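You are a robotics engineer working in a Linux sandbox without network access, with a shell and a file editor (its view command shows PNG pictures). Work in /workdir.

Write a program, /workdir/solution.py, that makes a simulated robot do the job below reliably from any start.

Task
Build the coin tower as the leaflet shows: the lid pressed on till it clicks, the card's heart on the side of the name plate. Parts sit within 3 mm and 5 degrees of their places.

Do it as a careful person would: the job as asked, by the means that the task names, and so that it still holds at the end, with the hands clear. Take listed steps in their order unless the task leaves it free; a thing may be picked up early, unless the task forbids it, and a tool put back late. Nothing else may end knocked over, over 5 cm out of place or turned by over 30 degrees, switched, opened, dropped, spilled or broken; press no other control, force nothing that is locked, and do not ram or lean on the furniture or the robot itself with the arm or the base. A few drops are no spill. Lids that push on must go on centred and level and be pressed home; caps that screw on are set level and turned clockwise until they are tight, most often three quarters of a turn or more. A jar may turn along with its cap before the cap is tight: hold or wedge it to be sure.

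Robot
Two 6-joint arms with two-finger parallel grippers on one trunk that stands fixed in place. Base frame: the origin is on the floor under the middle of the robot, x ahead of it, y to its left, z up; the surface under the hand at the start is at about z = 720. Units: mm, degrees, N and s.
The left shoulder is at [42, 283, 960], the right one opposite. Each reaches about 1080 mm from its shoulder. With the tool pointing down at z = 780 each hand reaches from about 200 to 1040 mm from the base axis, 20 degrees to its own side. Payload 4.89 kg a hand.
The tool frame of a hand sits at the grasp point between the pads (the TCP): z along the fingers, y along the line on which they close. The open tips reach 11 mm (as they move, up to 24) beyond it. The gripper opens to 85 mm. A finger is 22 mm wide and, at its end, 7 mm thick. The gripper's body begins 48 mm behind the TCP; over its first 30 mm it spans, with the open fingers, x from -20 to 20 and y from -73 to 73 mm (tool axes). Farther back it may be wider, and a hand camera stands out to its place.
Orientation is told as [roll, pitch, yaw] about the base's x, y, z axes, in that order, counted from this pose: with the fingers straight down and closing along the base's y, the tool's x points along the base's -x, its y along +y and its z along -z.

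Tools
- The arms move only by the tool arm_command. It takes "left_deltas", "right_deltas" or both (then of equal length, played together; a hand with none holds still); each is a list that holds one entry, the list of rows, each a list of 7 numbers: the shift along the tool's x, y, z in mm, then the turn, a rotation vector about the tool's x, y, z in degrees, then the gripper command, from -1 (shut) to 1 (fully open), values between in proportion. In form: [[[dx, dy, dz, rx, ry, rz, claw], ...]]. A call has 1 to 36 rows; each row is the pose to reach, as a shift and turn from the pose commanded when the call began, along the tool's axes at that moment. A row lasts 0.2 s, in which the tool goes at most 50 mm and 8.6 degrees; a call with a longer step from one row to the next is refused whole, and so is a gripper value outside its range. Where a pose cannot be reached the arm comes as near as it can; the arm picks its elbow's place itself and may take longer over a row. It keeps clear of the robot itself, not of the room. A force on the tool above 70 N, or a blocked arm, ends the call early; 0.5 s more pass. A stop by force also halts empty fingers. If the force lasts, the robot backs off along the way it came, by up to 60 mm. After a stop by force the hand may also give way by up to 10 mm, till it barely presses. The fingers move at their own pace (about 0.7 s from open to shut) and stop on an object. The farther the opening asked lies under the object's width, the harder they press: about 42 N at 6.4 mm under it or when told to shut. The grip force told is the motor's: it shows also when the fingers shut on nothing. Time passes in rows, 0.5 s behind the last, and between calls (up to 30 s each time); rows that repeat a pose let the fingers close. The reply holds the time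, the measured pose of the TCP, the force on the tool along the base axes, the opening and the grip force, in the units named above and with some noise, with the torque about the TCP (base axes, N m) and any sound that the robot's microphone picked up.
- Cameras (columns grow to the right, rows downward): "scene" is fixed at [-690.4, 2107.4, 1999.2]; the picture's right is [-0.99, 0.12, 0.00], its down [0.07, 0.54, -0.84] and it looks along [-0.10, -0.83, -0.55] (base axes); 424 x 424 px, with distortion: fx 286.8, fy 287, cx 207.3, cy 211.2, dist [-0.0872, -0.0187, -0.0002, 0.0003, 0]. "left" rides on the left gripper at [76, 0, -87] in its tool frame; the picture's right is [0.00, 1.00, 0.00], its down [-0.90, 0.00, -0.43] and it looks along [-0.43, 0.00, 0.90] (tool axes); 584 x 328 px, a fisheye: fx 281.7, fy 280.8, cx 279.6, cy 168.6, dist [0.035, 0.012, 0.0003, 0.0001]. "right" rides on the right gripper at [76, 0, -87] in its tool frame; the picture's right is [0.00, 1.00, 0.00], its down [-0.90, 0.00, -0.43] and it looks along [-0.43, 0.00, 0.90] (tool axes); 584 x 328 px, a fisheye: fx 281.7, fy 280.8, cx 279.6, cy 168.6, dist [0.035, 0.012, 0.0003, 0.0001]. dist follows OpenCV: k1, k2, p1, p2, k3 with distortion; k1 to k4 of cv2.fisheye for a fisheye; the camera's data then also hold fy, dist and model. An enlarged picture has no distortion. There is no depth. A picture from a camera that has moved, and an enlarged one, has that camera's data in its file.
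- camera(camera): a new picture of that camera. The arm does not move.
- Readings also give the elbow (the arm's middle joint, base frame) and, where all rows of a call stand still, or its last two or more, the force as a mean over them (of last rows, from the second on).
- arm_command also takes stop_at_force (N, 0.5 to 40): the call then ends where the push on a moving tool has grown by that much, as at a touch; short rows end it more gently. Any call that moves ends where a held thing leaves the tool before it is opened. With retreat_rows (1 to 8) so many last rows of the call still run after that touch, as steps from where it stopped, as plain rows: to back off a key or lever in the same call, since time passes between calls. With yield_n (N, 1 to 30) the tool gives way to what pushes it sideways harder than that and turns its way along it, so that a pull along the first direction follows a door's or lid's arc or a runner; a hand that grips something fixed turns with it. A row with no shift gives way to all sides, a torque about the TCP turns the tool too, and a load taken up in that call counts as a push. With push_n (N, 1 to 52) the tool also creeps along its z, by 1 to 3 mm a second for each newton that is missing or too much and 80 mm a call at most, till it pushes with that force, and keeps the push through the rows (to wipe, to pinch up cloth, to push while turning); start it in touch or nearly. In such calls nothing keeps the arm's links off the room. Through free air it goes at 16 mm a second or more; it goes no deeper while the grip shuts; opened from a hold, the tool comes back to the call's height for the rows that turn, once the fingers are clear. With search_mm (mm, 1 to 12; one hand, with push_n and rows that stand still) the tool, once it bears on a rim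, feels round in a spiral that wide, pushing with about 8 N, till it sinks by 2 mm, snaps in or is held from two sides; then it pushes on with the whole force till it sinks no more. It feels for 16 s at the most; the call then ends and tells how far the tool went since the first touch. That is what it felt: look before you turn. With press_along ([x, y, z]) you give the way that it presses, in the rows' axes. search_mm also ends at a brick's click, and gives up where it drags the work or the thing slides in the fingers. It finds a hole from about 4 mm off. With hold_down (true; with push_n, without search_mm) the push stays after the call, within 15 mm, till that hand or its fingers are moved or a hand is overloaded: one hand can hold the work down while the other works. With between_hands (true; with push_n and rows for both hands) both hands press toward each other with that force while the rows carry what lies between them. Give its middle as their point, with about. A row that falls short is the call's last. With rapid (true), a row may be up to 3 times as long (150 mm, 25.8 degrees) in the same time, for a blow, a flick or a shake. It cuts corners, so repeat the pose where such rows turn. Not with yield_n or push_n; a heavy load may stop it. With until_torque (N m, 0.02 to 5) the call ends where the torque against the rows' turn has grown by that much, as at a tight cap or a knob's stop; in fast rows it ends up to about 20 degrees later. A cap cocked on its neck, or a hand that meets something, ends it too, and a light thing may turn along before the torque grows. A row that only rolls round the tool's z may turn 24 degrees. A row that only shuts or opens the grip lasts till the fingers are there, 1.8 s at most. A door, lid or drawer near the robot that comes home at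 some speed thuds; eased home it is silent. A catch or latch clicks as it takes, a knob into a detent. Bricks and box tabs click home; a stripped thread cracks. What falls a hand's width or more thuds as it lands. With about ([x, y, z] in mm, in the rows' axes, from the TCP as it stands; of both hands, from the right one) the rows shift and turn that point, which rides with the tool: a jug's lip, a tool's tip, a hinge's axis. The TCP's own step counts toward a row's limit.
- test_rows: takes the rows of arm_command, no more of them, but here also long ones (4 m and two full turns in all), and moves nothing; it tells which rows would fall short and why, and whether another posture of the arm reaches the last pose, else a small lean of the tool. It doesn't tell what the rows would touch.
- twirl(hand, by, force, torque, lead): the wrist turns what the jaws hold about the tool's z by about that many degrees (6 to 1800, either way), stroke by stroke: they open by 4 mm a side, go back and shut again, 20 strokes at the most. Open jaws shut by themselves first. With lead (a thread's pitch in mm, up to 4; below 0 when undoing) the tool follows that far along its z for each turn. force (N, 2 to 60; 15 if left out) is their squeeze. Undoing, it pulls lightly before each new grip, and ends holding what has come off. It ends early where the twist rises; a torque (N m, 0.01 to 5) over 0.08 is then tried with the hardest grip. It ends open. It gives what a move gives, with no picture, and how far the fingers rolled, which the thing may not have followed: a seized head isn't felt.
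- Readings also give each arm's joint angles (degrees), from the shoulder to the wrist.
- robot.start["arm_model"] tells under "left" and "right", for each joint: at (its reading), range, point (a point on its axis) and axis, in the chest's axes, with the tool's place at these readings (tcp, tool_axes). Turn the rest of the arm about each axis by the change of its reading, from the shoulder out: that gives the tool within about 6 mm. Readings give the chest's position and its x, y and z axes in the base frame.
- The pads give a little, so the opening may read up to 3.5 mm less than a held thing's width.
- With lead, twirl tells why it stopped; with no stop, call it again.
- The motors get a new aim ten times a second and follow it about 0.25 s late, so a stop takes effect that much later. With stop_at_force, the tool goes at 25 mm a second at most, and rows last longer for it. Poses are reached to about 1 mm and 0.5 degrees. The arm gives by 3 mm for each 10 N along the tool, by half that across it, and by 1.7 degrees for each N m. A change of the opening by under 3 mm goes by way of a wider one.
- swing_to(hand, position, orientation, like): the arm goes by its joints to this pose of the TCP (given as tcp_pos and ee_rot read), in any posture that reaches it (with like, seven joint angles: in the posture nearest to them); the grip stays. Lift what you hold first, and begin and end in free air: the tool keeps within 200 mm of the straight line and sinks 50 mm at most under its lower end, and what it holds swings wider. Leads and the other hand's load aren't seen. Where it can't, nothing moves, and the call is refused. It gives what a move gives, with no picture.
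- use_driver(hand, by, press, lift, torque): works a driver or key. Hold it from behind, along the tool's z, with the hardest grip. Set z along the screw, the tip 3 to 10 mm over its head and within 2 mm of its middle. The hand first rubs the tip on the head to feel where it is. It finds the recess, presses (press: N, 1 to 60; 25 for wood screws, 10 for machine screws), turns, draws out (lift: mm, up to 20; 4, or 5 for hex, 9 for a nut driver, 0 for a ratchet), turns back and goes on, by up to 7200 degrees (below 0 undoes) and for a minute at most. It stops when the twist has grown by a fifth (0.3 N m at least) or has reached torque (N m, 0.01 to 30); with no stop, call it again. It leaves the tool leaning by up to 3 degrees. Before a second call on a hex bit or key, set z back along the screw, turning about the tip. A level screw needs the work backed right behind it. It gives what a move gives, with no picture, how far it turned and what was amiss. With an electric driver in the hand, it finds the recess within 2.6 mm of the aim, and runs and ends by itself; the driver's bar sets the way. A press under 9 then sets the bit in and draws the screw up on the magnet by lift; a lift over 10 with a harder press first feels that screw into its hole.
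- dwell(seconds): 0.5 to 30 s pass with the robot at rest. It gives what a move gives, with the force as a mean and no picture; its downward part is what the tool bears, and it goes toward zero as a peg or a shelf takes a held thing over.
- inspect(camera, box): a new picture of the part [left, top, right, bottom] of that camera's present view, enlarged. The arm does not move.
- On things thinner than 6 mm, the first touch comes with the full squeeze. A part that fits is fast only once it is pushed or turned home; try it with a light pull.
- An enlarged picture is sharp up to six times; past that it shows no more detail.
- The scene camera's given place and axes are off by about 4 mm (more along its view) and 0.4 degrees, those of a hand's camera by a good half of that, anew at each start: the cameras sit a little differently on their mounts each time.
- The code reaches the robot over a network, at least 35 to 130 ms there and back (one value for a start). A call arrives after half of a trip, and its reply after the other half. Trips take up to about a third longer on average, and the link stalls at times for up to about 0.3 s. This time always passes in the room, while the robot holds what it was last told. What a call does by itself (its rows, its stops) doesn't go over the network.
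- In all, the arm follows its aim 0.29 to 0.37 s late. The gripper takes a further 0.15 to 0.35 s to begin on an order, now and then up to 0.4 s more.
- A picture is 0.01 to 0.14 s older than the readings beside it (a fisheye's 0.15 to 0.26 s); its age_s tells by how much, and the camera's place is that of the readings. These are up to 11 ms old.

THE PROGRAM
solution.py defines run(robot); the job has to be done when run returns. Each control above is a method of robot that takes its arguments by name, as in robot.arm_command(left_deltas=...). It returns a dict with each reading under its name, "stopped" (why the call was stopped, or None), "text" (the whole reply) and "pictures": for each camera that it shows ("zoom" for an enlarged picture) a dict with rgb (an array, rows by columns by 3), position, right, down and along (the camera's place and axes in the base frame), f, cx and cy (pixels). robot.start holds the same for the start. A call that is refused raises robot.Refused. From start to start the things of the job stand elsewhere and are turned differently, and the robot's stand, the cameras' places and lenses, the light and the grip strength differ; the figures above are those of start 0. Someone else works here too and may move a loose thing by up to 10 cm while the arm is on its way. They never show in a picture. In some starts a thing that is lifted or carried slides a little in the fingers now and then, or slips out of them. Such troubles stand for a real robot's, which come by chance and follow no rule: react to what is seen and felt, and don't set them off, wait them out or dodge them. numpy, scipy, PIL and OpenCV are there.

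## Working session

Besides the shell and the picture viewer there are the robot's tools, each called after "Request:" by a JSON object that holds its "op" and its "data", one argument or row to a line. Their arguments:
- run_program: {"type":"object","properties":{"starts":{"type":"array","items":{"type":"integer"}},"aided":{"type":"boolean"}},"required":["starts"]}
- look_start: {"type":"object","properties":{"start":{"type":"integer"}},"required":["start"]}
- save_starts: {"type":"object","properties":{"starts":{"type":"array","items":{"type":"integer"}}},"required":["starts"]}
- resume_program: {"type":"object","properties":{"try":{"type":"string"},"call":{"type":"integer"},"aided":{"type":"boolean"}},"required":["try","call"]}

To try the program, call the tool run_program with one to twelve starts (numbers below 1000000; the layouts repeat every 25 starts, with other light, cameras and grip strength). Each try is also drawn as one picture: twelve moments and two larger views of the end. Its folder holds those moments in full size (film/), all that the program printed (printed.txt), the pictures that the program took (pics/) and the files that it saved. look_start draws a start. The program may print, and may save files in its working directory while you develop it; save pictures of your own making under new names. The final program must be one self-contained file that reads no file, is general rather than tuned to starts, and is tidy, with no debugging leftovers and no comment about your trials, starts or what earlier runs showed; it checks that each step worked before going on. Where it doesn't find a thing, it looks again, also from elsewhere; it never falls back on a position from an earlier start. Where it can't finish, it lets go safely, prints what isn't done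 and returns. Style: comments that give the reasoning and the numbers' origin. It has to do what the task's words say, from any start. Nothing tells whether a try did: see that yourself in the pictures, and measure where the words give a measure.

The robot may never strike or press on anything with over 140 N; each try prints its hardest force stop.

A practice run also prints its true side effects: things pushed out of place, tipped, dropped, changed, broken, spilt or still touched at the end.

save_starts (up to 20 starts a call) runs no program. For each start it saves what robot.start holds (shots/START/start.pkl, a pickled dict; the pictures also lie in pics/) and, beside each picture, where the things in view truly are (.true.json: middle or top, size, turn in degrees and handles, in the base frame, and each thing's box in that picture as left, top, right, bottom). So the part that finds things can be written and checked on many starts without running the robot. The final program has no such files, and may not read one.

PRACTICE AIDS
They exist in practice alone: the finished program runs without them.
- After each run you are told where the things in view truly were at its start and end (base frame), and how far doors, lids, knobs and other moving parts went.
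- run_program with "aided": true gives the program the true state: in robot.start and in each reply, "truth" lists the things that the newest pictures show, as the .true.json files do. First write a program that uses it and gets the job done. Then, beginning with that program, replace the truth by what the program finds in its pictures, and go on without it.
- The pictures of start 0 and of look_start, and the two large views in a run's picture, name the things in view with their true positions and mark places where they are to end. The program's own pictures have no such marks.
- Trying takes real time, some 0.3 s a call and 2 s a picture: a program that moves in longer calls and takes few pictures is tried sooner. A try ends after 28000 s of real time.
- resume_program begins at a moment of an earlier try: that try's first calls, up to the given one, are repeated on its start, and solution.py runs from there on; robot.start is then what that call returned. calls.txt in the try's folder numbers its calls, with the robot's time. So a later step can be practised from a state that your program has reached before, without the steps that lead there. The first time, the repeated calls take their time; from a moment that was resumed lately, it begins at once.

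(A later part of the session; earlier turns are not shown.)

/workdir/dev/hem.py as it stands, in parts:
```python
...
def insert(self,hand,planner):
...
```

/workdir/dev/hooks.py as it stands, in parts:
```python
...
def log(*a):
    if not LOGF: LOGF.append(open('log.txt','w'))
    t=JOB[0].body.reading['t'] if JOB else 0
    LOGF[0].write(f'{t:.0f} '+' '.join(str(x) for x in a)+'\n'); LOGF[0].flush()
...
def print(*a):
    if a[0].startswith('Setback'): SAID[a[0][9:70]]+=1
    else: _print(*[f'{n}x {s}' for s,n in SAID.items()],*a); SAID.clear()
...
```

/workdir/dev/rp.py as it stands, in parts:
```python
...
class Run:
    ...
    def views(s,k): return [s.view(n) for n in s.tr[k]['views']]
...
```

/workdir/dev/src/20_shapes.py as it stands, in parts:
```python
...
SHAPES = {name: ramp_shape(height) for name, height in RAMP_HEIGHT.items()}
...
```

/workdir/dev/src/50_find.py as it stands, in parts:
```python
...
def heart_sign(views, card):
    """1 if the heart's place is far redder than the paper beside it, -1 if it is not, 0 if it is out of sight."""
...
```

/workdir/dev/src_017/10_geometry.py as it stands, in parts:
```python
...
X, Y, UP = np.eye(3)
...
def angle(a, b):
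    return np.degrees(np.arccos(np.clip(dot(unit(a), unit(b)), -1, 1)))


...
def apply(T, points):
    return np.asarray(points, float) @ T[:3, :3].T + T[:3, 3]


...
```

Request:
{"op": "run_program", "data": {
  "starts": [112,114,116,117,118,119,120,121,122,123,124]
}}

```text
start 112: the program ran to its end; ended at 977 s after 320 calls; force stops 0; side effects: none; picture: runs/021_start112/film.png
truly, at the start (base frame, mm): red coin ramp middle [558.0, 245.0, 754.0], turned 169.0 degrees; yellow coin ramp middle [506.0, -168.0, 757.0], turned -76.0 degrees; blue coin ramp middle [763.0, 112.0, 762.0], turned -173.0 degrees; clear case middle [734.0, 353.0, 799.0], turned -147.0 degrees; heart card middle [700.0, -145.0, 782.0], turned -84.0 degrees; slotted lid middle [755.0, -1.0, 741.0], turned -111.0 degrees; coin tower base middle [605.0, 90.0, 798.0], turned -90.0 degrees; grey job board middle [670.0, 90.0, 736.0], turned -90.0 degrees; coin tower leaflet middle [930.0, 181.0, 853.0], turned -86.0 degrees
truly, at the end (base frame, mm): red coin ramp middle [605.0, 161.0, 784.0], turned -91.0 degrees; yellow coin ramp middle [605.0, 118.0, 799.0], turned 89.0 degrees; blue coin ramp middle [605.0, 161.0, 837.0], turned -91.0 degrees; clear case middle [604.0, 139.0, 821.0], turned -91.0 degrees; heart card middle [603.0, 24.0, 804.0], turned -91.0 degrees; slotted lid middle [604.0, 140.0, 893.0], turned -91.0 degrees
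truly, parts that move: brown mailer right inner wall turns from 90 (shut) to 0 (open) degrees: 0 at the start, 0 to 0 on the way, 0 at the end; brown mailer right outer wall turns from 90 (shut) to 0 (open) degrees: -0 at the start, -0 to -0 on the way, -0 at the end; brown mailer right front ear turns from 90 (shut) to 0 (open) degrees: -0 at the start, -0 to -0 on the way, -0 at the end; brown mailer back wall turns from 90 (shut) to 0 (open) degrees: -0 at the start, -0 to -0 on the way, -0 at the end; brown mailer front wall turns from 90 (shut) to 0 (open) degrees: 0 at the start, 0 to 0 on the way, 0 at the end; brown mailer left lid wing turns from 90 (shut) to 0 (open) degrees: 0 at the start, 0 to 0 on the way, 0 at the end
1x the lid slipped out of the fingers. 1x the card slipped out of the fingers. The coin tower is built.
red yel blu cas lid pass pass 12.0 car cpu 82

start 114: the program ran to its end; ended at 1024 s after 331 calls; force stops 0; side effects: none; picture: runs/021_start114/film.png
truly, at the start (base frame, mm): red coin ramp middle [659.0, 152.0, 754.0], turned -146.0 degrees; yellow coin ramp middle [836.0, -334.0, 769.0], turned -88.0 degrees; blue coin ramp middle [812.0, -2.0, 762.0], turned 10.0 degrees; clear case middle [469.0, 14.0, 742.0], turned -121.0 degrees; heart card middle [750.0, -295.0, 782.0], turned -84.0 degrees; slotted lid middle [774.0, -173.0, 741.0], turned -124.0 degrees; coin tower base middle [655.0, -60.0, 798.0], turned -90.0 degrees; grey job board middle [720.0, -60.0, 736.0], turned -90.0 degrees
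truly, at the end (base frame, mm): red coin ramp middle [655.0, 11.0, 784.0], turned -91.0 degrees; yellow coin ramp middle [655.0, -32.0, 799.0], turned 90.0 degrees; blue coin ramp middle [655.0, 11.0, 837.0], turned -90.0 degrees; clear case middle [655.0, -11.0, 821.0], turned -90.0 degrees; heart card middle [656.0, -126.0, 804.0], turned -90.0 degrees; slotted lid middle [655.0, -11.0, 893.0], turned -90.0 degrees
truly, parts that move: brown mailer right inner wall turns from 90 (shut) to 0 (open) degrees: 0 at the start, 0 to 0 on the way, 0 at the end; brown mailer right outer wall turns from 90 (shut) to 0 (open) degrees: -0 at the start, -0 to -0 on the way, -0 at the end; brown mailer front wall turns from 90 (shut) to 0 (open) degrees: 0 at the start, 0 to 0 on the way, 0 at the end; brown mailer back wall turns from 90 (shut) to 0 (open) degrees: -0 at the start, -0 to -0 on the way, -0 at the end; brown mailer lid turns from 90 (shut) to 0 (open) degrees: -0 at the start, -0 to -0 on the way, -0 at the end; brown mailer tuck flap turns from 90 (shut) to 0 (open) degrees: -0 at the start, -0 to -0 on the way, -0 at the end; brown mailer left lid wing turns from 90 (shut) to 0 (open) degrees: 0 at the start, 0 to 0 on the way, 0 at the end
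1x hem. 1x the card had to be drawn into the open first. The coin tower is built.
red yel blu pass cas lid[1.0 1.6] pass car[0.8 2.2] cpu 81

start 116: the program ran to its end; ended at 1372 s after 452 calls; force stops 0; side effects: none; picture: runs/021_start116/film.png
truly, at the start (base frame, mm): red coin ramp middle [537.0, 33.0, 735.0], turned 78.0 degrees; yellow coin ramp middle [701.0, -295.0, 769.0], turned -107.0 degrees; blue coin ramp middle [572.0, 294.0, 762.0], turned 144.0 degrees; clear case middle [676.0, 270.0, 799.0], turned -56.0 degrees; heart card middle [750.0, -245.0, 782.0], turned -84.0 degrees; slotted lid middle [535.0, -170.0, 732.0], turned 63.0 degrees; coin tower base middle [655.0, -10.0, 798.0], turned -90.0 degrees
truly, at the end (base frame, mm): red coin ramp middle [654.0, 62.0, 784.0], turned -92.0 degrees; yellow coin ramp middle [655.0, 18.0, 799.0], turned 90.0 degrees; blue coin ramp middle [656.0, 62.0, 837.0], turned -88.0 degrees; clear case middle [655.0, 40.0, 821.0], turned -90.0 degrees; heart card middle [655.0, -76.0, 804.0], turned -90.0 degrees; slotted lid middle [655.0, 40.0, 893.0], turned -90.0 degrees
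truly, parts that move: brown mailer back wall turns from 90 (shut) to 0 (open) degrees: -0 at the start, -0 to -0 on the way, -0 at the end; brown mailer lid turns from 90 (shut) to 0 (open) degrees: -0 at the start, -0 to -0 on the way, -0 at the end; brown mailer tuck flap turns from 90 (shut) to 0 (open) degrees: -0 at the start, -0 to -0 on the way, -0 at the end; brown mailer left lid wing turns from 90 (shut) to 0 (open) degrees: 0 at the start, 0 to 0 on the way, 0 at the end; brown mailer left outer wall turns from 90 (shut) to 0 (open) degrees: -0 at the start, -0 to -0 on the way, -0 at the end; brown mailer left inner wall turns from 90 (shut) to 0 (open) degrees: 0 at the start, 0 to 0 on the way, 0 at the end
2x the red slipped out of the fingers. 1x the case slipped out of the fingers. 1x hem. 1x the card had to be drawn into the open first. The coin tower is built.
pass pass pass 2.4 red yel blu pass cas lid pass pass car cpu 109

start 117: the program ran to its end; ended at 1035 s after 338 calls; force stops 0; side effects: none; picture: runs/021_start117/film.png
truly, at the start (base frame, mm): red coin ramp middle [801.0, 257.0, 754.0], turned 58.0 degrees; yellow coin ramp middle [701.0, -254.0, 769.0], turned 26.0 degrees; blue coin ramp middle [790.0, 106.0, 762.0], turned -86.0 degrees; clear case middle [527.0, 260.0, 742.0], turned -78.0 degrees; heart card middle [800.0, -195.0, 782.0], turned -84.0 degrees; slotted lid middle [822.0, -58.0, 741.0], turned -138.0 degrees; coin tower base middle [705.0, 40.0, 798.0], turned -90.0 degrees; grey job board middle [770.0, 40.0, 736.0], turned -90.0 degrees
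truly, at the end (base frame, mm): red coin ramp middle [708.0, 113.0, 784.0], turned -85.0 degrees; yellow coin ramp middle [713.0, 70.0, 799.0], turned 95.0 degrees; blue coin ramp middle [708.0, 113.0, 837.0], turned -86.0 degrees; clear case middle [710.0, 92.0, 821.0], turned -85.0 degrees; heart card middle [721.0, -24.0, 804.0], turned -85.0 degrees; slotted lid middle [710.0, 92.0, 893.0], turned -84.0 degrees
truly, parts that move: brown mailer front wall turns from 90 (shut) to 0 (open) degrees: 0 at the start, 0 to 0 on the way, 0 at the end
1x hem. 1x the card had to be drawn into the open first. The coin tower is built.
red yel 54.8 blu[0.8 4.4] pass cas lid pass 12.3 car cpu 83

start 118: the program ran to its end; ended at 1377 s after 435 calls; force stops 0; side effects: none; picture: runs/021_start118/film.png
truly, at the start (base frame, mm): red coin ramp middle [486.0, 364.0, 735.0], turned 93.0 degrees; yellow coin ramp middle [600.0, -114.0, 769.0], turned -68.0 degrees; blue coin ramp middle [716.0, 289.0, 762.0], turned 122.0 degrees; clear case middle [414.0, 125.0, 742.0], turned -113.0 degrees; heart card middle [700.0, -145.0, 782.0], turned -84.0 degrees; slotted lid middle [738.0, 99.0, 741.0], turned 103.0 degrees; coin tower base middle [605.0, 90.0, 798.0], turned -90.0 degrees; grey job board middle [670.0, 90.0, 736.0], turned -90.0 degrees
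truly, at the end (base frame, mm): red coin ramp middle [605.0, 162.0, 784.0], turned -89.0 degrees; yellow coin ramp middle [605.0, 118.0, 799.0], turned 90.0 degrees; blue coin ramp middle [605.0, 162.0, 837.0], turned -90.0 degrees; clear case middle [605.0, 141.0, 821.0], turned -90.0 degrees; heart card middle [606.0, 25.0, 804.0], turned -90.0 degrees; slotted lid middle [605.0, 141.0, 893.0], turned -90.0 degrees
truly, parts that move: brown mailer front wall turns from 90 (shut) to 0 (open) degrees: 0 at the start, 0 to 0 on the way, 0 at the end; brown mailer back wall turns from 90 (shut) to 0 (open) degrees: -0 at the start, -0 to -0 on the way, -0 at the end; brown mailer lid turns from 90 (shut) to 0 (open) degrees: -0 at the start, -0 to -0 on the way, -0 at the end; brown mailer tuck flap turns from 90 (shut) to 0 (open) degrees: -0 at the start, -0 to -0 on the way, -0 at the end; brown mailer left outer wall turns from 90 (shut) to 0 (open) degrees: -0 at the start, -0 to -0 on the way, -0 at the end
1x hem. 1x the card had to be drawn into the open first. 1x the card does not sit in its place. The coin tower is built.
pass red yel blu pass cas lid pass 12.4 car pass car[0.9 1.7] cpu 100

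start 119: the program ran to its end; ended at 1609 s after 530 calls; force stops 0; side effects: none; picture: runs/021_start119/film.png
truly, at the start (base frame, mm): red coin ramp middle [473.0, 264.0, 754.0], turned -78.0 degrees; yellow coin ramp middle [617.0, 105.0, 769.0], turned -55.0 degrees; blue coin ramp middle [515.0, 382.0, 762.0], turned -74.0 degrees; clear case middle [660.0, 306.0, 799.0], turned 70.0 degrees; heart card middle [600.0, -145.0, 782.0], turned -84.0 degrees; slotted lid middle [444.0, -229.0, 739.0], turned 20.0 degrees; coin tower base middle [505.0, 90.0, 798.0], turned -90.0 degrees; grey job board middle [570.0, 90.0, 736.0], turned -90.0 degrees; coin tower leaflet middle [844.0, 16.0, 853.0], turned -94.0 degrees
truly, at the end (base frame, mm): red coin ramp middle [505.0, 162.0, 784.0], turned -89.0 degrees; yellow coin ramp middle [505.0, 118.0, 799.0], turned 90.0 degrees; blue coin ramp middle [505.0, 162.0, 837.0], turned -90.0 degrees; clear case middle [505.0, 140.0, 821.0], turned 90.0 degrees; heart card middle [505.0, 24.0, 804.0], turned -90.0 degrees; slotted lid middle [505.0, 140.0, 893.0], turned 89.0 degrees
truly, parts that move: brown mailer back wall turns from 90 (shut) to 0 (open) degrees: -0 at the start, -0 to -0 on the way, -0 at the end; brown mailer lid turns from 90 (shut) to 0 (open) degrees: -0 at the start, -0 to -0 on the way, -0 at the end; brown mailer front wall turns from 90 (shut) to 0 (open) degrees: 0 at the start, 0 to 0 on the way, 0 at the end; brown mailer tuck flap turns from 90 (shut) to 0 (open) degrees: -0 at the start, -0 to -0 on the way, -0 at the end; brown mailer left lid wing turns from 90 (shut) to 0 (open) degrees: 0 at the start, 0 to 0 on the way, 0 at the end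; brown mailer left outer wall turns from 90 (shut) to 0 (open) degrees: -0 at the start, -0 to -0 on the way, -0 at the end; brown mailer left inner wall turns from 90 (shut) to 0 (open) degrees: 0 at the start, 0 to 0 on the way, 0 at the end
1x the lid slipped out of the fingers. 1x hem. 7x the card had to be drawn into the open first. 1x the card slipped out of the fingers. The coin tower is built.
red yel blu cas pass lid pass pass car cpu 132

start 120: the program ran to its end; ended at 1129 s after 369 calls; force stops 0; side effects: none; picture: runs/021_start120/film.png
truly, at the start (base frame, mm): red coin ramp middle [536.0, 351.0, 754.0], turned -99.0 degrees; yellow coin ramp middle [528.0, -81.0, 769.0], turned -85.0 degrees; blue coin ramp middle [422.0, 40.0, 750.0], turned -170.0 degrees; clear case middle [443.0, 262.0, 787.0], turned 82.0 degrees; heart card middle [650.0, -145.0, 782.0], turned -84.0 degrees; slotted lid middle [682.0, -29.0, 741.0], turned -108.0 degrees; coin tower base middle [555.0, 90.0, 798.0], turned -90.0 degrees; grey job board middle [620.0, 90.0, 736.0], turned -90.0 degrees; coin tower leaflet middle [888.0, 127.0, 853.0], turned -91.0 degrees
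truly, at the end (base frame, mm): red coin ramp middle [556.0, 162.0, 784.0], turned -89.0 degrees; yellow coin ramp middle [555.0, 118.0, 799.0], turned 90.0 degrees; blue coin ramp middle [555.0, 162.0, 837.0], turned -90.0 degrees; clear case middle [555.0, 140.0, 821.0], turned -90.0 degrees; heart card middle [554.0, 24.0, 804.0], turned -90.0 degrees; slotted lid middle [555.0, 140.0, 892.0], turned 90.0 degrees
truly, parts that move: brown mailer front wall turns from 90 (shut) to 0 (open) degrees: 0 at the start, 0 to 0 on the way, 0 at the end; brown mailer left inner wall turns from 90 (shut) to 0 (open) degrees: 0 at the start, 0 to 0 on the way, 0 at the end
1x hem. 1x the card does not sit in its place. The coin tower is built.
red yel blu cas lid pass car pass car[0.5 1.9] cpu 85

start 121: the program ran to its end; ended at 887 s after 295 calls; force stops 0; side effects: none; picture: runs/021_start121/film.png
truly, at the start (base frame, mm): red coin ramp middle [675.0, 245.0, 754.0], turned 29.0 degrees; yellow coin ramp middle [511.0, -97.0, 757.0], turned 149.0 degrees; blue coin ramp middle [701.0, 167.0, 762.0], turned -85.0 degrees; clear case middle [792.0, 238.0, 799.0], turned 66.0 degrees; heart card middle [750.0, -295.0, 782.0], turned -84.0 degrees; slotted lid middle [793.0, -120.0, 741.0], turned -112.0 degrees; coin tower base middle [655.0, -60.0, 798.0], turned -90.0 degrees; grey job board middle [720.0, -60.0, 736.0], turned -90.0 degrees
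truly, at the end (base frame, mm): red coin ramp middle [655.0, 11.0, 784.0], turned -90.0 degrees; yellow coin ramp middle [655.0, -32.0, 799.0], turned 90.0 degrees; blue coin ramp middle [655.0, 11.0, 837.0], turned -91.0 degrees; clear case middle [656.0, -11.0, 821.0], turned 90.0 degrees; heart card middle [655.0, -126.0, 804.0], turned -90.0 degrees; slotted lid middle [656.0, -11.0, 893.0], turned -90.0 degrees
truly, parts that move: brown mailer front wall turns from 90 (shut) to 0 (open) degrees: 0 at the start, 0 to 0 on the way, 0 at the end; brown mailer left inner wall turns from 90 (shut) to 0 (open) degrees: 0 at the start, 0 to 0 on the way, 0 at the end
1x hem. The coin tower is built.
99.4 red yel blu cas lid pass car cpu 74

start 122: the program ran to its end; ended at 1156 s after 383 calls; force stops 0; side effects: none; picture: runs/021_start122/film.png
truly, at the start (base frame, mm): red coin ramp middle [565.0, 245.0, 742.0], turned 171.0 degrees; yellow coin ramp middle [677.0, -219.0, 769.0], turned -174.0 degrees; blue coin ramp middle [563.0, 31.0, 750.0], turned -153.0 degrees; clear case middle [843.0, 185.0, 799.0], turned 130.0 degrees; heart card middle [800.0, -145.0, 782.0], turned -84.0 degrees; slotted lid middle [826.0, -30.0, 741.0], turned 52.0 degrees; coin tower base middle [705.0, 90.0, 798.0], turned -90.0 degrees
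truly, at the end (base frame, mm): red coin ramp middle [705.0, 161.0, 784.0], turned -90.0 degrees; yellow coin ramp middle [705.0, 118.0, 799.0], turned 90.0 degrees; blue coin ramp middle [705.0, 162.0, 837.0], turned -90.0 degrees; clear case middle [705.0, 140.0, 821.0], turned -90.0 degrees; heart card middle [705.0, 24.0, 804.0], turned -90.0 degrees; slotted lid middle [705.0, 140.0, 893.0], turned 90.0 degrees
1x hem. 4x the card had to be drawn into the open first. The coin tower is built.
red yel blu 2.2 cas lid pass car cpu 98

start 123: the program ran to its end; ended at 1129 s after 360 calls; force stops 0; side effects: none; picture: runs/021_start123/film.png
truly, at the start (base frame, mm): red coin ramp middle [877.0, 241.0, 754.0], turned 95.0 degrees; yellow coin ramp middle [564.0, -162.0, 757.0], turned 161.0 degrees; blue coin ramp middle [589.0, 23.0, 750.0], turned -95.0 degrees; clear case middle [820.0, 111.0, 799.0], turned -170.0 degrees; heart card middle [800.0, -295.0, 782.0], turned -84.0 degrees; slotted lid middle [841.0, -126.0, 741.0], turned 39.0 degrees; coin tower base middle [705.0, -60.0, 798.0], turned -90.0 degrees; grey job board middle [770.0, -60.0, 736.0], turned -90.0 degrees
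truly, at the end (base frame, mm): red coin ramp middle [704.0, 11.0, 784.0], turned -89.0 degrees; yellow coin ramp middle [704.0, -32.0, 799.0], turned 90.0 degrees; blue coin ramp middle [703.0, 11.0, 837.0], turned -90.0 degrees; clear case middle [704.0, -10.0, 821.0], turned -90.0 degrees; heart card middle [703.0, -127.0, 804.0], turned -90.0 degrees; slotted lid middle [704.0, -10.0, 892.0], turned 90.0 degrees
truly, parts that move: brown mailer front wall turns from 90 (shut) to 0 (open) degrees: 0 at the start, 0 to 0 on the way, 0 at the end
1x hem. 2x the card had to be drawn into the open first. The coin tower is built.
5.9 red yel blu 2.3 cas lid pass car[0.7 1.6] cpu 93

start 124: the program ran to its end; ended at 1034 s after 338 calls; force stops 0; side effects: none; picture: runs/021_start124/film.png
truly, at the start (base frame, mm): red coin ramp middle [557.0, 6.0, 742.0], turned 31.0 degrees; yellow coin ramp middle [738.0, -404.0, 757.0], turned -146.0 degrees; blue coin ramp middle [796.0, 107.0, 762.0], turned 123.0 degrees; clear case middle [622.0, 180.0, 799.0], turned 44.0 degrees; heart card middle [750.0, -295.0, 782.0], turned -84.0 degrees; slotted lid middle [810.0, -300.0, 741.0], turned 96.0 degrees; coin tower base middle [655.0, -60.0, 798.0], turned -90.0 degrees; grey job board middle [720.0, -60.0, 736.0], turned -90.0 degrees; coin tower leaflet middle [1003.0, 20.0, 853.0], turned -89.0 degrees
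truly, at the end (base frame, mm): red coin ramp middle [656.0, 12.0, 784.0], turned -90.0 degrees; yellow coin ramp middle [655.0, -32.0, 799.0], turned 90.0 degrees; blue coin ramp middle [656.0, 12.0, 837.0], turned -90.0 degrees; clear case middle [655.0, -10.0, 821.0], turned -91.0 degrees; heart card middle [657.0, -126.0, 804.0], turned -90.0 degrees; slotted lid middle [655.0, -10.0, 892.0], turned 89.0 degrees
truly, parts that move: brown mailer front wall turns from 90 (shut) to 0 (open) degrees: 0 at the start, 0 to 0 on the way, 0 at the end
1x hem. 1x the card had to be drawn into the open first. The coin tower is built.
red yel blu cas pass lid pass car[1.2 3.0] cpu 84
```

```bash
cd /workdir/dev; cat > /tmp/a.py <<'E'
import sys; sys.path.insert(0,'/workdir/dev')
from rp import *
C=collections.Counter()
for d in sorted(glob.glob('/workdir/runs/01[5789]_*')+glob.glob('/workdir/runs/02*')):
    if not os.path.exists(d+'/trace.pkl'): continue
    r=Run(os.path.basename(d))
    for k,e in enumerate(r.tr):
        if e['name']=='card' and e['by'] in('measure_held','in_place'):
            T=e['r'][0]; V=r.views(k); s=tuple(heart_sign(V,P) for P in (T,*[T@f for f in SHAPES['card'].flips]))
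            C[e['by'],len(V),s]+=1
            if len(V)>3 and s[0]<1: print(os.path.basename(d),k,e['by'],s)
for k in sorted(C): print(k,C[k])
for s in (119,122,123):
    r=Run(f'021_start{s}'); L=[l for l in open(r.dir+'/log.txt') if 'DRAG' in l or 'drag_free' in l and 'press' in l]
    E=[e for e in r.tr if e['name']=='card' and e['by']=='locate'][1:]; print(s,'base',E[0]['place']['base'][:2,3])
    for i,e in enumerate(E): T=e['r'][0]; print('  ',apply(T,[0,0,50]).round(),'tilt',round(min(angle(T[:3,1],UP),angle(T[:3,1],-UP))),*[l.split(None,2)[2].strip()[:70] for l in L[2*i:2*i+2]])
E
python3 /tmp/a.py
```

```text
021_start118 98 measure_held (-1, -1, -1, -1)
021_start118 101 in_place (-1, 1, -1, -1)
021_start120 87 measure_held (-1, -1, -1, -1)
021_start120 90 in_place (-1, 1, -1, -1)
('in_place', 4, (-1, 1, -1, -1)) 2
('in_place', 4, (1, -1, -1, -1)) 33
('in_place', 4, (1, -1, 0, 0)) 5
('measure_held', 3, (-1, 1, -1, -1)) 2
('measure_held', 3, (0, 0, -1, -1)) 2
('measure_held', 3, (1, -1, -1, -1)) 11
('measure_held', 3, (1, -1, 0, 0)) 4
('measure_held', 5, (-1, -1, -1, -1)) 2
('measure_held', 5, (1, -1, -1, -1)) 34
('measure_held', 5, (1, -1, 0, 0)) 9
119 base [505.25  90.32]
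   [409.  33. 730.] tilt 11 left [409.1 33.3 759.7][51.2 172.6 0.0] [-45.0 0.0 0.0] l  w0.0 F[1.2 -0.4 1.6]
   [409.  33. 730.] tilt 11 left [409.0 -32.9 757.7][59.8 169.8 0.0] [0.0 45.0 0.0] left [436.7 33.3 765.7][21.3 -178.7 -0.0] [-45.0 0.0 0.0]
   [409.  33. 730.] tilt 11 left [408.5 33.2 759.7][51.2 172.6 0.0] [-45.0 0.0 0.0] l  w0.0 F[1.1 0.1 1.4]
   [408.  33. 730.] tilt 11 left [408.6 -32.7 757.7][59.9 169.8 0.0] [0.0 45.0 0.0] left [436.2 33.5 765.7][21.3 -178.7 -0.0] [-45.0 0.0 0.0]
   [409.  33. 730.] tilt 11 l  w0.2 F[2.0 0.9 3.7] left [386.5 32.5 749.7][53.5 171.9 0.0] [-45.0 0.0 0.0]
   [408.  33. 730.] tilt 11 l  w0.1 F[2.7 0.4 4.4]
   [387.  33. 722.] tilt 0
   [348.  32. 722.] tilt 0
   [419. -86. 732.] tilt 10
122 base [705.44  88.89]
   [607.  33. 730.] tilt 10 left [606.8 33.3 760.3][37.0 176.2 0.0] [-45.0 0.0 0.0] l  w0.0 F[1.3 0.2 3.2]
   [606.  33. 730.] tilt 10 left [606.4 -33.3 744.3][44.7 174.4 0.0] [0.0 45.0 0.0] l  w0.2 F[-1.1 -4.4 6.3]
   [601.  75. 729.] tilt 10 left [628.5 75.4 762.3][30.6 177.4 0.0] [-45.0 0.0 0.0] l  w0.0 F[2.3 -0.3 6.9]
   [576.  75. 722.] tilt 0 left [576.4 75.3 750.3][33.2 176.9 0.0] [-45.0 0.0 0.0] l  w0.0 F[2.7 -0.6 6.6]
   [534.  75. 722.] tilt 1
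123 base [702.62 -60.84]
   [606. -72. 730.] tilt 10 right [606.2 -72.1 759.9][32.1 -177.1 -0.0] [-45.0 0.0 0.0] r  w0.0 F[0.2 0.3 1.6]
   [606. -72. 730.] tilt 10 right [605.7 -138.3 743.9][23.0 -178.5 -0.0] [0.0 45.0 0.0] r  w0.1 F[-0.6 -4.1 6.3]
   [599. -29. 729.] tilt 10
```

```bash
cd /workdir; cat b.sh; wc -l dev/src/*; cat dev/ed.py; cat dev/hooks.py
```

```text
#!/bin/sh
cd /workdir; cat dev/src/*.py "$@" > solution.py; python3 -c "import solution"
  142 dev/src/10_geometry.py
  154 dev/src/20_shapes.py
  115 dev/src/30_arm.py
  163 dev/src/40_vision.py
  279 dev/src/50_find.py
  254 dev/src/60_robot.py
  210 dev/src/70_plan.py
  141 dev/src/80_watch.py
  255 dev/src/90_job.py
 1713 total
import glob
def sub(tag,old,new,count=1):
    p=glob.glob(f'/workdir/dev/src/{tag}*.py')[0]; s=open(p).read()
    assert s.count(old)>=1 and (count!=1 or s.count(old)==1),(tag,old[:60],s.count(old))
    open(p,'w').write(s.replace(old,new))
def cut(tag,start,end,new):
    """replace from start up to (not including) end; end None = to the file's end"""
    p=glob.glob(f'/workdir/dev/src/{tag}*.py')[0]; s=open(p).read()
    assert s.count(start)==1,(tag,start,s.count(start))
    i=s.index(start); j=len(s) if end is None else s.index(end,i+1)
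    open(p,'w').write(s[:i]+new+s[j:])

import pickle,time,sys,traceback
np.set_printoptions(precision=1,suppress=True,linewidth=200)
LOGF=[]; TRACE=[]; VIEWS=[]; DEPTH=[0]; JOB=[]; BRIEF=[]
def log(*a):
    if not LOGF: LOGF.append(open('log.txt','w'))
    t=JOB[0].body.reading['t'] if JOB else 0
    LOGF[0].write(f'{t:.0f} '+' '.join(str(x) for x in a)+'\n'); LOGF[0].flush()
def vec(v): return '['+' '.join(f'{x:.1f}' for x in v)+']'
def show(T): return 'None' if T is None else vec(T[:3,3])+vec(turn_vector(T))
def caller(k=2): return sys._getframe(k).f_code.co_name
def dump():
    j=JOB[0]
    pickle.dump(dict(views=VIEWS,trace=TRACE,cams={h:(c.seat,c.gains) for h,c in j.body.cameras.items()},table=j.scene.table,short=SHORT,place=j.place),open('trace.pkl','wb'))
def _wrap_fit(fname):
    f=globals()[fname]
    def g(views,what,*a,**k):
        DEPTH[0]+=1; t0=time.process_time()
        try: r=f(views,what,*a,**k)
        finally: DEPTH[0]-=1
        if not DEPTH[0]:
            name=what if isinstance(what,str) else [n for n,s in SHAPES.items() if s is what][0]
            ns=[v.n for v in views] if isinstance(views,list) else [views.n]
            if fname=='confirmed': log(f'#{len(TRACE)} confirmed',name,ns,f'{r:.2f}'); res=(a[0],r)
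            else:
                g0=a[0] if fname=='fit' else (a[0] if fname=='best_fit' else a[2] or [None])[0]; res=r
                log(f'#{len(TRACE)} {caller()}:{fname}',name,f'v{ns[0]}-{ns[-1]}',f'{r[1]:.2f}',show(r[0]) if fname=='find' else '','d',show(inv(g0)@r[0]) if g0 is not None and r[0] is not None else '',f'{time.process_time()-t0:.0f}s')
                if name=='case' and r[0] is not None and fname!='fit': log('   collar',vec([collar_sign(views,T) for T in (r[0],r[0]@frame(UP*129,turn(x=180)))]))
            TRACE.append(dict(f=fname,name=name,views=ns,a=a[:3] if fname=='find' else a,k=k,r=res,place=dict(JOB[0].place),by=caller()))
        return r
    globals()[fname]=g
for _n in ('fit','best_fit','find','confirmed'): _wrap_fit(_n)
_picture=Body.picture
def picture(self,hand,points=None):
    v=_picture(self,hand,points); v.n=len(VIEWS); VIEWS.append({**{k:x for k,x in v.__dict__.items() if k not in('rgb','camera')},'hand':hand}); return v
Body.picture=picture
_send=Body.send
SHORT=[]
def send(self,hand,steps,**o):
    T0=self.tool(hand)
    try: return _send(self,hand,steps,**o)
    finally:
        r=self.reading; who=caller(); who2=caller(3)
        odd=[l for l in r['text'].split('\n') if any(w in l for w in ('sound','heard','click','thud','short','search','felt'))]
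        if 'out of reach' in r['text']: SHORT.append((hand,[T0@s for s in steps],self.tool(OTHER[hand]),r['text']))
        if who!='follow' or r['stopped'] or odd:
            rel=''
            if hand in self.holds and who2 in('lower','insert'):
                P=self.held_pose(hand); rel='rel'+show(inv(self.scene.seat_near(self.holds[hand][0],P))@P)
            log(f'  {who2}:{who}',hand[0],rel,f'w{self.opening(hand):.1f}','F'+vec(self.force(hand)),(r['stopped'] or '').split(';')[0].replace('the force on the tool changed by as much as was asked','FORCE').replace('stopped in ',''),*odd)
Body.send=send
def _wrap_m(cls,name,f=None):
    m=getattr(cls,name)
    def g(self,*a,**k):
        try: r=m(self,*a,**k)
        except Setback as e:
            if name in('install','set_up','recover'): log('SETBACK',e,' < '.join(x.name for x in traceback.extract_tb(e.__traceback__)[::-1] if x.name!='g'))
            raise
        finally:
            if name=='install': dump()
        if f: f(self,r,*a)
        return r
    setattr(cls,name,g)
def _g(g): return f'w{g.width} {show(g.pose)} {"P" if g.precise else "-"}'
_wrap_m(Job,'install',lambda s,r,n:log('DONE',n)); _wrap_m(Watch,'set_up',lambda s,r:log('base',show(s.place['base']),[show(c.seat) for c in s.body.cameras.values()])); _wrap_m(Job,'recover')
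_wrap_m(Planner,'first_grip',lambda s,r,*a:log('PLAN',s.name,r[0],_g(r[1])))
_wrap_m(Planner,'next_grip',lambda s,r,*a:r and (log('PASS',show(r[0]),_g(r[1])),BRIEF.append('pass')))
_wrap_m(Job,'lower',lambda s,r,*a:r>2 and BRIEF.append(f'{r:.1f}'))
def _mis(s,r,n,*a):
    m=apart(s.place[n],s.scene.seat_near(n,s.place[n]))
    if m[0]<12: log('MISFIT',n,vec(m),r); BRIEF.append(n[:3]+(vec(m) if m[0]>1.5 or m[1]>1.5 else ''))
_wrap_m(Watch,'in_place',_mis)
_init=Job.__init__
def init(self,robot): _init(self,robot); JOB.append(self)
Job.__init__=init
_run=run
def run(robot):
    try: _run(robot)
    except Exception as e: log(traceback.format_exc()); print('CRASH',repr(e)[:150])
    finally: dump(); print(' '.join(BRIEF),f'cpu {time.process_time():.0f}')
_print=print; SAID=collections.Counter()
def print(*a):
    if a[0].startswith('Setback'): SAID[a[0][9:70]]+=1
    else: _print(*[f'{n}x {s}' for s,n in SAID.items()],*a); SAID.clear()
_wrap_m(Planner,'drag',lambda s,r,*a:log('DRAG',r[0],show(r[1]),vec(r[2])))
```

```bash
cd /workdir; cat dev/src/90_job*
```

```text
# --------------------------------------------------------------------------
# The job.
# --------------------------------------------------------------------------

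LID_PUSHES = (22, 35, 48)         # N, tried in turn; push_n allows 52
ATTEMPTS = 10


class Job:
    def __init__(self, robot):
        self.scene = Scene()
        self.place = self.scene.place
        self.body = Body(robot, self.scene)
        self.watch = Watch(self.body)
        self.setbacks = (Setback, robot.Refused)
        self.drag_spots = itertools.cycle((0, 1, 0.5))    # fingers may skid on a part, so each drag differs
        self.tried = None                             # the part that the last attempt was about

    def grasp(self, name, hand, grip, part, views):
        """Reach for a part, with a last look on the way, and close the fingers on it."""
        body = self.body
        body.set_fingers(hand, grip.opening)
        body.go(hand, part @ grip.pose @ BACK_OFF)
        view = body.picture(hand, apply(part, SHAPES[name].mid))
        blockers = self.scene.blockers(name)
        part, _ = fit(views + [view], SHAPES[name], part, FINE, blockers)
        if confirmed(view, SHAPES[name], part, blockers) < SEEN:
            raise Setback(f"the {name} has moved")
        # A card that lies flat is too thin to leave room under the tips: they are to touch down as they close.
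        goal = raised(part @ grip.pose, -2 if grip.width == CARD_WIDTH else 0)
        if body.feel(hand, goal, TOUCH) or apart(body.tool(hand), goal)[0] > 4:
            body.back_off(hand)
            raise Setback(f"the fingers met something on their way to the {name}")
        body.set_fingers(hand, 0)
        # The pads may give by 3.5 mm.
        if not max(grip.width - 4, 1) < body.opening(hand) < grip.width + 2:
            body.set_fingers(hand, grip.opening)
            body.back_off(hand)
            raise Setback(f"the fingers missed the {name}")
        body.holds[hand] = name, grip

    def let_go(self, hand):
        _, grip = self.body.holds.pop(hand)
        self.body.set_fingers(hand, grip.opening)
        self.body.back_off(hand)

    def drag_free(self, planner):
        """Draw a part that no grip reaches into the open: the pads hold it better than the table does."""
        body = self.body
        hand, T, shift = planner.drag(next(self.drag_spots))
        body.park(OTHER[hand])
        if body.touch(hand, T):
            body.press(hand, TOUCH, 16, shift)
        body.feel(hand, raised(body.tool(hand), 40), PUSH)

    def pick(self, name, views):
        planner = Planner(self.body, name)
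        holds = planner.holds()
        if not holds:
            self.drag_free(planner)
            raise Setback(f"the {name} had to be drawn into the open first")
        hand, grip = planner.first_grip(holds)
        self.body.park(OTHER[hand])
        self.grasp(name, hand, grip, self.place[name], views)
        del self.place[name]
        self.lift_clear(hand)

    def lift_clear(self, hand):
        """Straight up, out of a stand or off a post, until the load is free all round."""
        body = self.body
        for height in range(0, 200, 10):
            T = raised(body.tool(hand), height)
            if clearance(moved(T, body.load(hand)), self.scene.solid()) > ROOM + 7:
                break
        if body.feel(hand, T, PUSH):
            raise Setback("the part catches as it is lifted")

    def measure_grip(self, hand, planner, part):
        name, grip = self.body.holds[hand]
        grip = planner.as_held(grip, inv(part) @ self.body.tool(hand))
        self.body.holds[hand] = name, grip
        return grip

    def hand_over(self, hand, planner):
        """Pass the part in free air to the other hand, which takes it the way it is to be fitted."""
        body, taker = self.body, OTHER[hand]
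        name, grip = body.holds[hand]
        for _ in range(3):
            plan = planner.next_grip(hand, grip, body.held_pose(hand)[:3, 3])
            if plan is None:
                break
            meeting, second = plan
            body.park(taker)
            body.go(hand, meeting @ grip.pose)
            points = apply(meeting, SHAPES[name].mid)
            views = self.watch.two_sides(taker, [points], 25, -meeting[:3, 1] if name == "card" else None)
            views.append(body.picture(hand, points))
            part = right_way_round(views, name, self.watch.measure_held(hand, views))
            grip = self.measure_grip(hand, planner, part)
            if hands_gap(grip, second) > 3 and planner.room_for_both(hand, grip, second, part) > ROOM - 6:
                self.grasp(name, taker, second, part, views)
                self.let_go(hand)
                body.park(hand)
                return taker
        self.put_down(hand)
        raise Setback(f"the {name} had to be put down to be taken anew")

    def sight(self, hand, planner, keep_off):
        """Measure the held part and what it goes onto in the same pictures, so that camera errors cancel."""
        body, watch = self.body, self.watch
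        name, _ = body.holds[hand]
        onto, mid = STEPS[name].onto, SHAPES[name].mid
        points = apply(body.held_pose(hand), np.concatenate([mid, mid[mid[:, 2] < 5] - 30 * UP]))
        views = watch.two_sides(OTHER[hand], [points, np.concatenate([points, self.scene.points(onto)])], 25,
                                keep_off=keep_off)
        views.append(body.picture(hand, points))
        part = watch.measure_held(hand, views)
        grip = self.measure_grip(hand, planner, part)
        if not watch.measure_tower(onto, views, NOTHING if name == "case" else moved(part, SHAPES[name].solid)):
            watch.search(views, ["base"])
            raise Setback("the tower has been moved")
        if planner.seating(hand, grip)[0] == np.inf:
            raise Setback(f"the {name} has slid too far in the fingers")
        return self.scene.seat_near(name, part), grip

    def lower(self, hand, seat, grip, height):
        """Line the part up at a height over the seat and feel down until it bears. Returns how high it still is."""
        body = self.body
        while True:
            # The last aim lies 5 mm under the seat: the arm gives by 3 mm before it pushes with 10 N.
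            aim = max(height - 50, -5)
            stopped = body.feel(hand, raised(seat, aim) @ grip.pose, PUSH, 2, by=raised(seat, height) @ grip.pose)
            if stopped or aim == -5:
                return body.held_pose(hand)[2, 3] - seat[2, 3]
            height = aim - 2

    def locked(self, name):
        """A lid that has clicked must not be lifted again: the case would come with it."""
        return name == "lid" and self.body.clicked

    def insert(self, hand, planner):
        """Carry the part over its seat, line it up by sight and feel it down."""
        body = self.body
        name, grip = body.holds[hand]
        seat, height = planner.seating(hand, grip)[1], STEPS[name].entry + HOVER
        body.park(OTHER[hand])
        # Stay a pad's length higher until the hand's own camera shows that the part has not slid.
        body.go(hand, raised(seat, height + 38) @ grip.pose)
        part = body.held_pose(hand)
        if confirmed(body.picture(hand, apply(part, SHAPES[name].mid)), SHAPES[name], part, NOTHING) > 0.7:
            if body.feel(hand, raised(seat, height) @ grip.pose, TOUCH, 3):
                body.feel(hand, raised(body.tool(hand), HOVER), PUSH)
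        for _ in range(4):
            seat, grip = self.sight(hand, planner, body.solid(hand, seat @ grip.pose))
            if np.greater(apart(body.held_pose(hand), raised(seat, height)), (7, 4)).any():
                body.feel(hand, raised(seat, height) @ grip.pose, TOUCH, 2, by=raised(seat, height + 3) @ grip.pose)
                continue
            left = self.lower(hand, seat, grip, height - 3)
            if left > 3:                              # the fits leave 0.4 mm of play, less than the arm may miss by
                body.search(hand)
                left = body.held_pose(hand)[2, 3] - seat[2, 3]
            if left < 3 or self.locked(name):
                self.place[name] = seat
                return self.let_go(hand)
            # The arm's joints have play: it holds its line only if it last moved the same way, downwards.
            height = min(left + 7, height)
            body.feel(hand, raised(body.tool(hand), 7), PUSH, 2, by=raised(body.tool(hand), 10))
        self.recover(keep_hold=False)
        raise Setback(f"the {name} does not go in")

    def press_lid(self):
        """Press on the lid's middle with shut fingers, harder each time, until it clicks."""
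        body, lid = self.body, self.place["lid"]
        hand = body.nearest_hand(lid)
        arm = body.arms[hand]
        top = apply(lid, UP * (LID_HEIGHT + fingertip(0)))
        if body.touch(hand, arm.pose(top, -UP, arm.roll(body.tool(hand)))):
            for force in LID_PUSHES:
                if not body.clicked:
                    body.press(hand, force)
        body.follow(hand, [raised(body.tool(hand), 40)], 0.3)
        if not body.clicked:
            raise Setback("the lid did not click")

    def install(self, name):
        """One step of the leaflet, taken up from whatever state the last attempt left."""
        body, watch = self.body, self.watch
        if not body.holds:
            watch.take_stock(doubted=self.tried)
            self.tried = name
            views = watch.locate(name)
            if not (self.locked(name) or watch.misfit(name)[0] < 5 and watch.in_place(name)):
                self.pick(name, views)
        for hand, (_, grip) in list(body.holds.items()):
            planner = Planner(body, name)
            if planner.seating(hand, grip)[0] == np.inf:
                hand = self.hand_over(hand, planner)
            self.insert(hand, planner)
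        if name == "lid" and not self.locked(name):
            self.press_lid()
        if not watch.in_place(name):
            raise Setback(f"the {name} does not sit in its place")

    def put_down(self, hand):
        """Lower the part until it touches: on a free spot or, if none can be reached, where it is."""
        body = self.body
        name, grip = body.holds[hand]
        if not body.hemmed_in(OTHER[hand]):
            body.park(OTHER[hand])
        for spot in Planner(body, name).resting_places(hand, grip, body.held_pose(hand)[:3, 3]):
            if body.route(hand, raised(spot, 40) @ grip.pose, ROOM / 3):
                body.go(hand, raised(spot, 40) @ grip.pose)
                break
        part = body.held_pose(hand)
        height = apply(part, SHAPES[name].hull)[:, 2].min() - self.scene.table
        self.lower(hand, raised(part, -height), grip, height)
        self.place[name] = body.held_pose(hand)
        self.let_go(hand)

    def recover(self, keep_hold):
        """Get clear after a setback. A held part is lifted free, and put down unless it is to be tried again."""
        for hand in list(self.body.holds):
            self.lift_clear(hand)
            if not keep_hold:
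                self.put_down(hand)

    def persist(self, action, *arguments):
        """Try something until it works, ATTEMPTS times at the most."""
        for attempt in range(ATTEMPTS):
            try:
                self.recover(keep_hold=attempt % 3 > 0)
                action(*arguments)
                return True
            except self.setbacks as why:
                print(f"Setback: {why}.")
        return False

    def finish(self):
        self.recover(keep_hold=False)
        self.body.park(*HANDS)

    def build(self):
        if self.persist(self.watch.set_up):
            for name in STEPS:
                self.body.clicked = False
                if not self.persist(self.install, name):
                    break
                self.scene.tower.append(name)
        self.persist(self.finish)
        return [name for name in STEPS if name not in self.scene.tower]


def run(robot):
    missing = Job(robot).build()
    print(f"Not done: {', '.join(missing)} not fitted." if missing else "The coin tower is built.")
```

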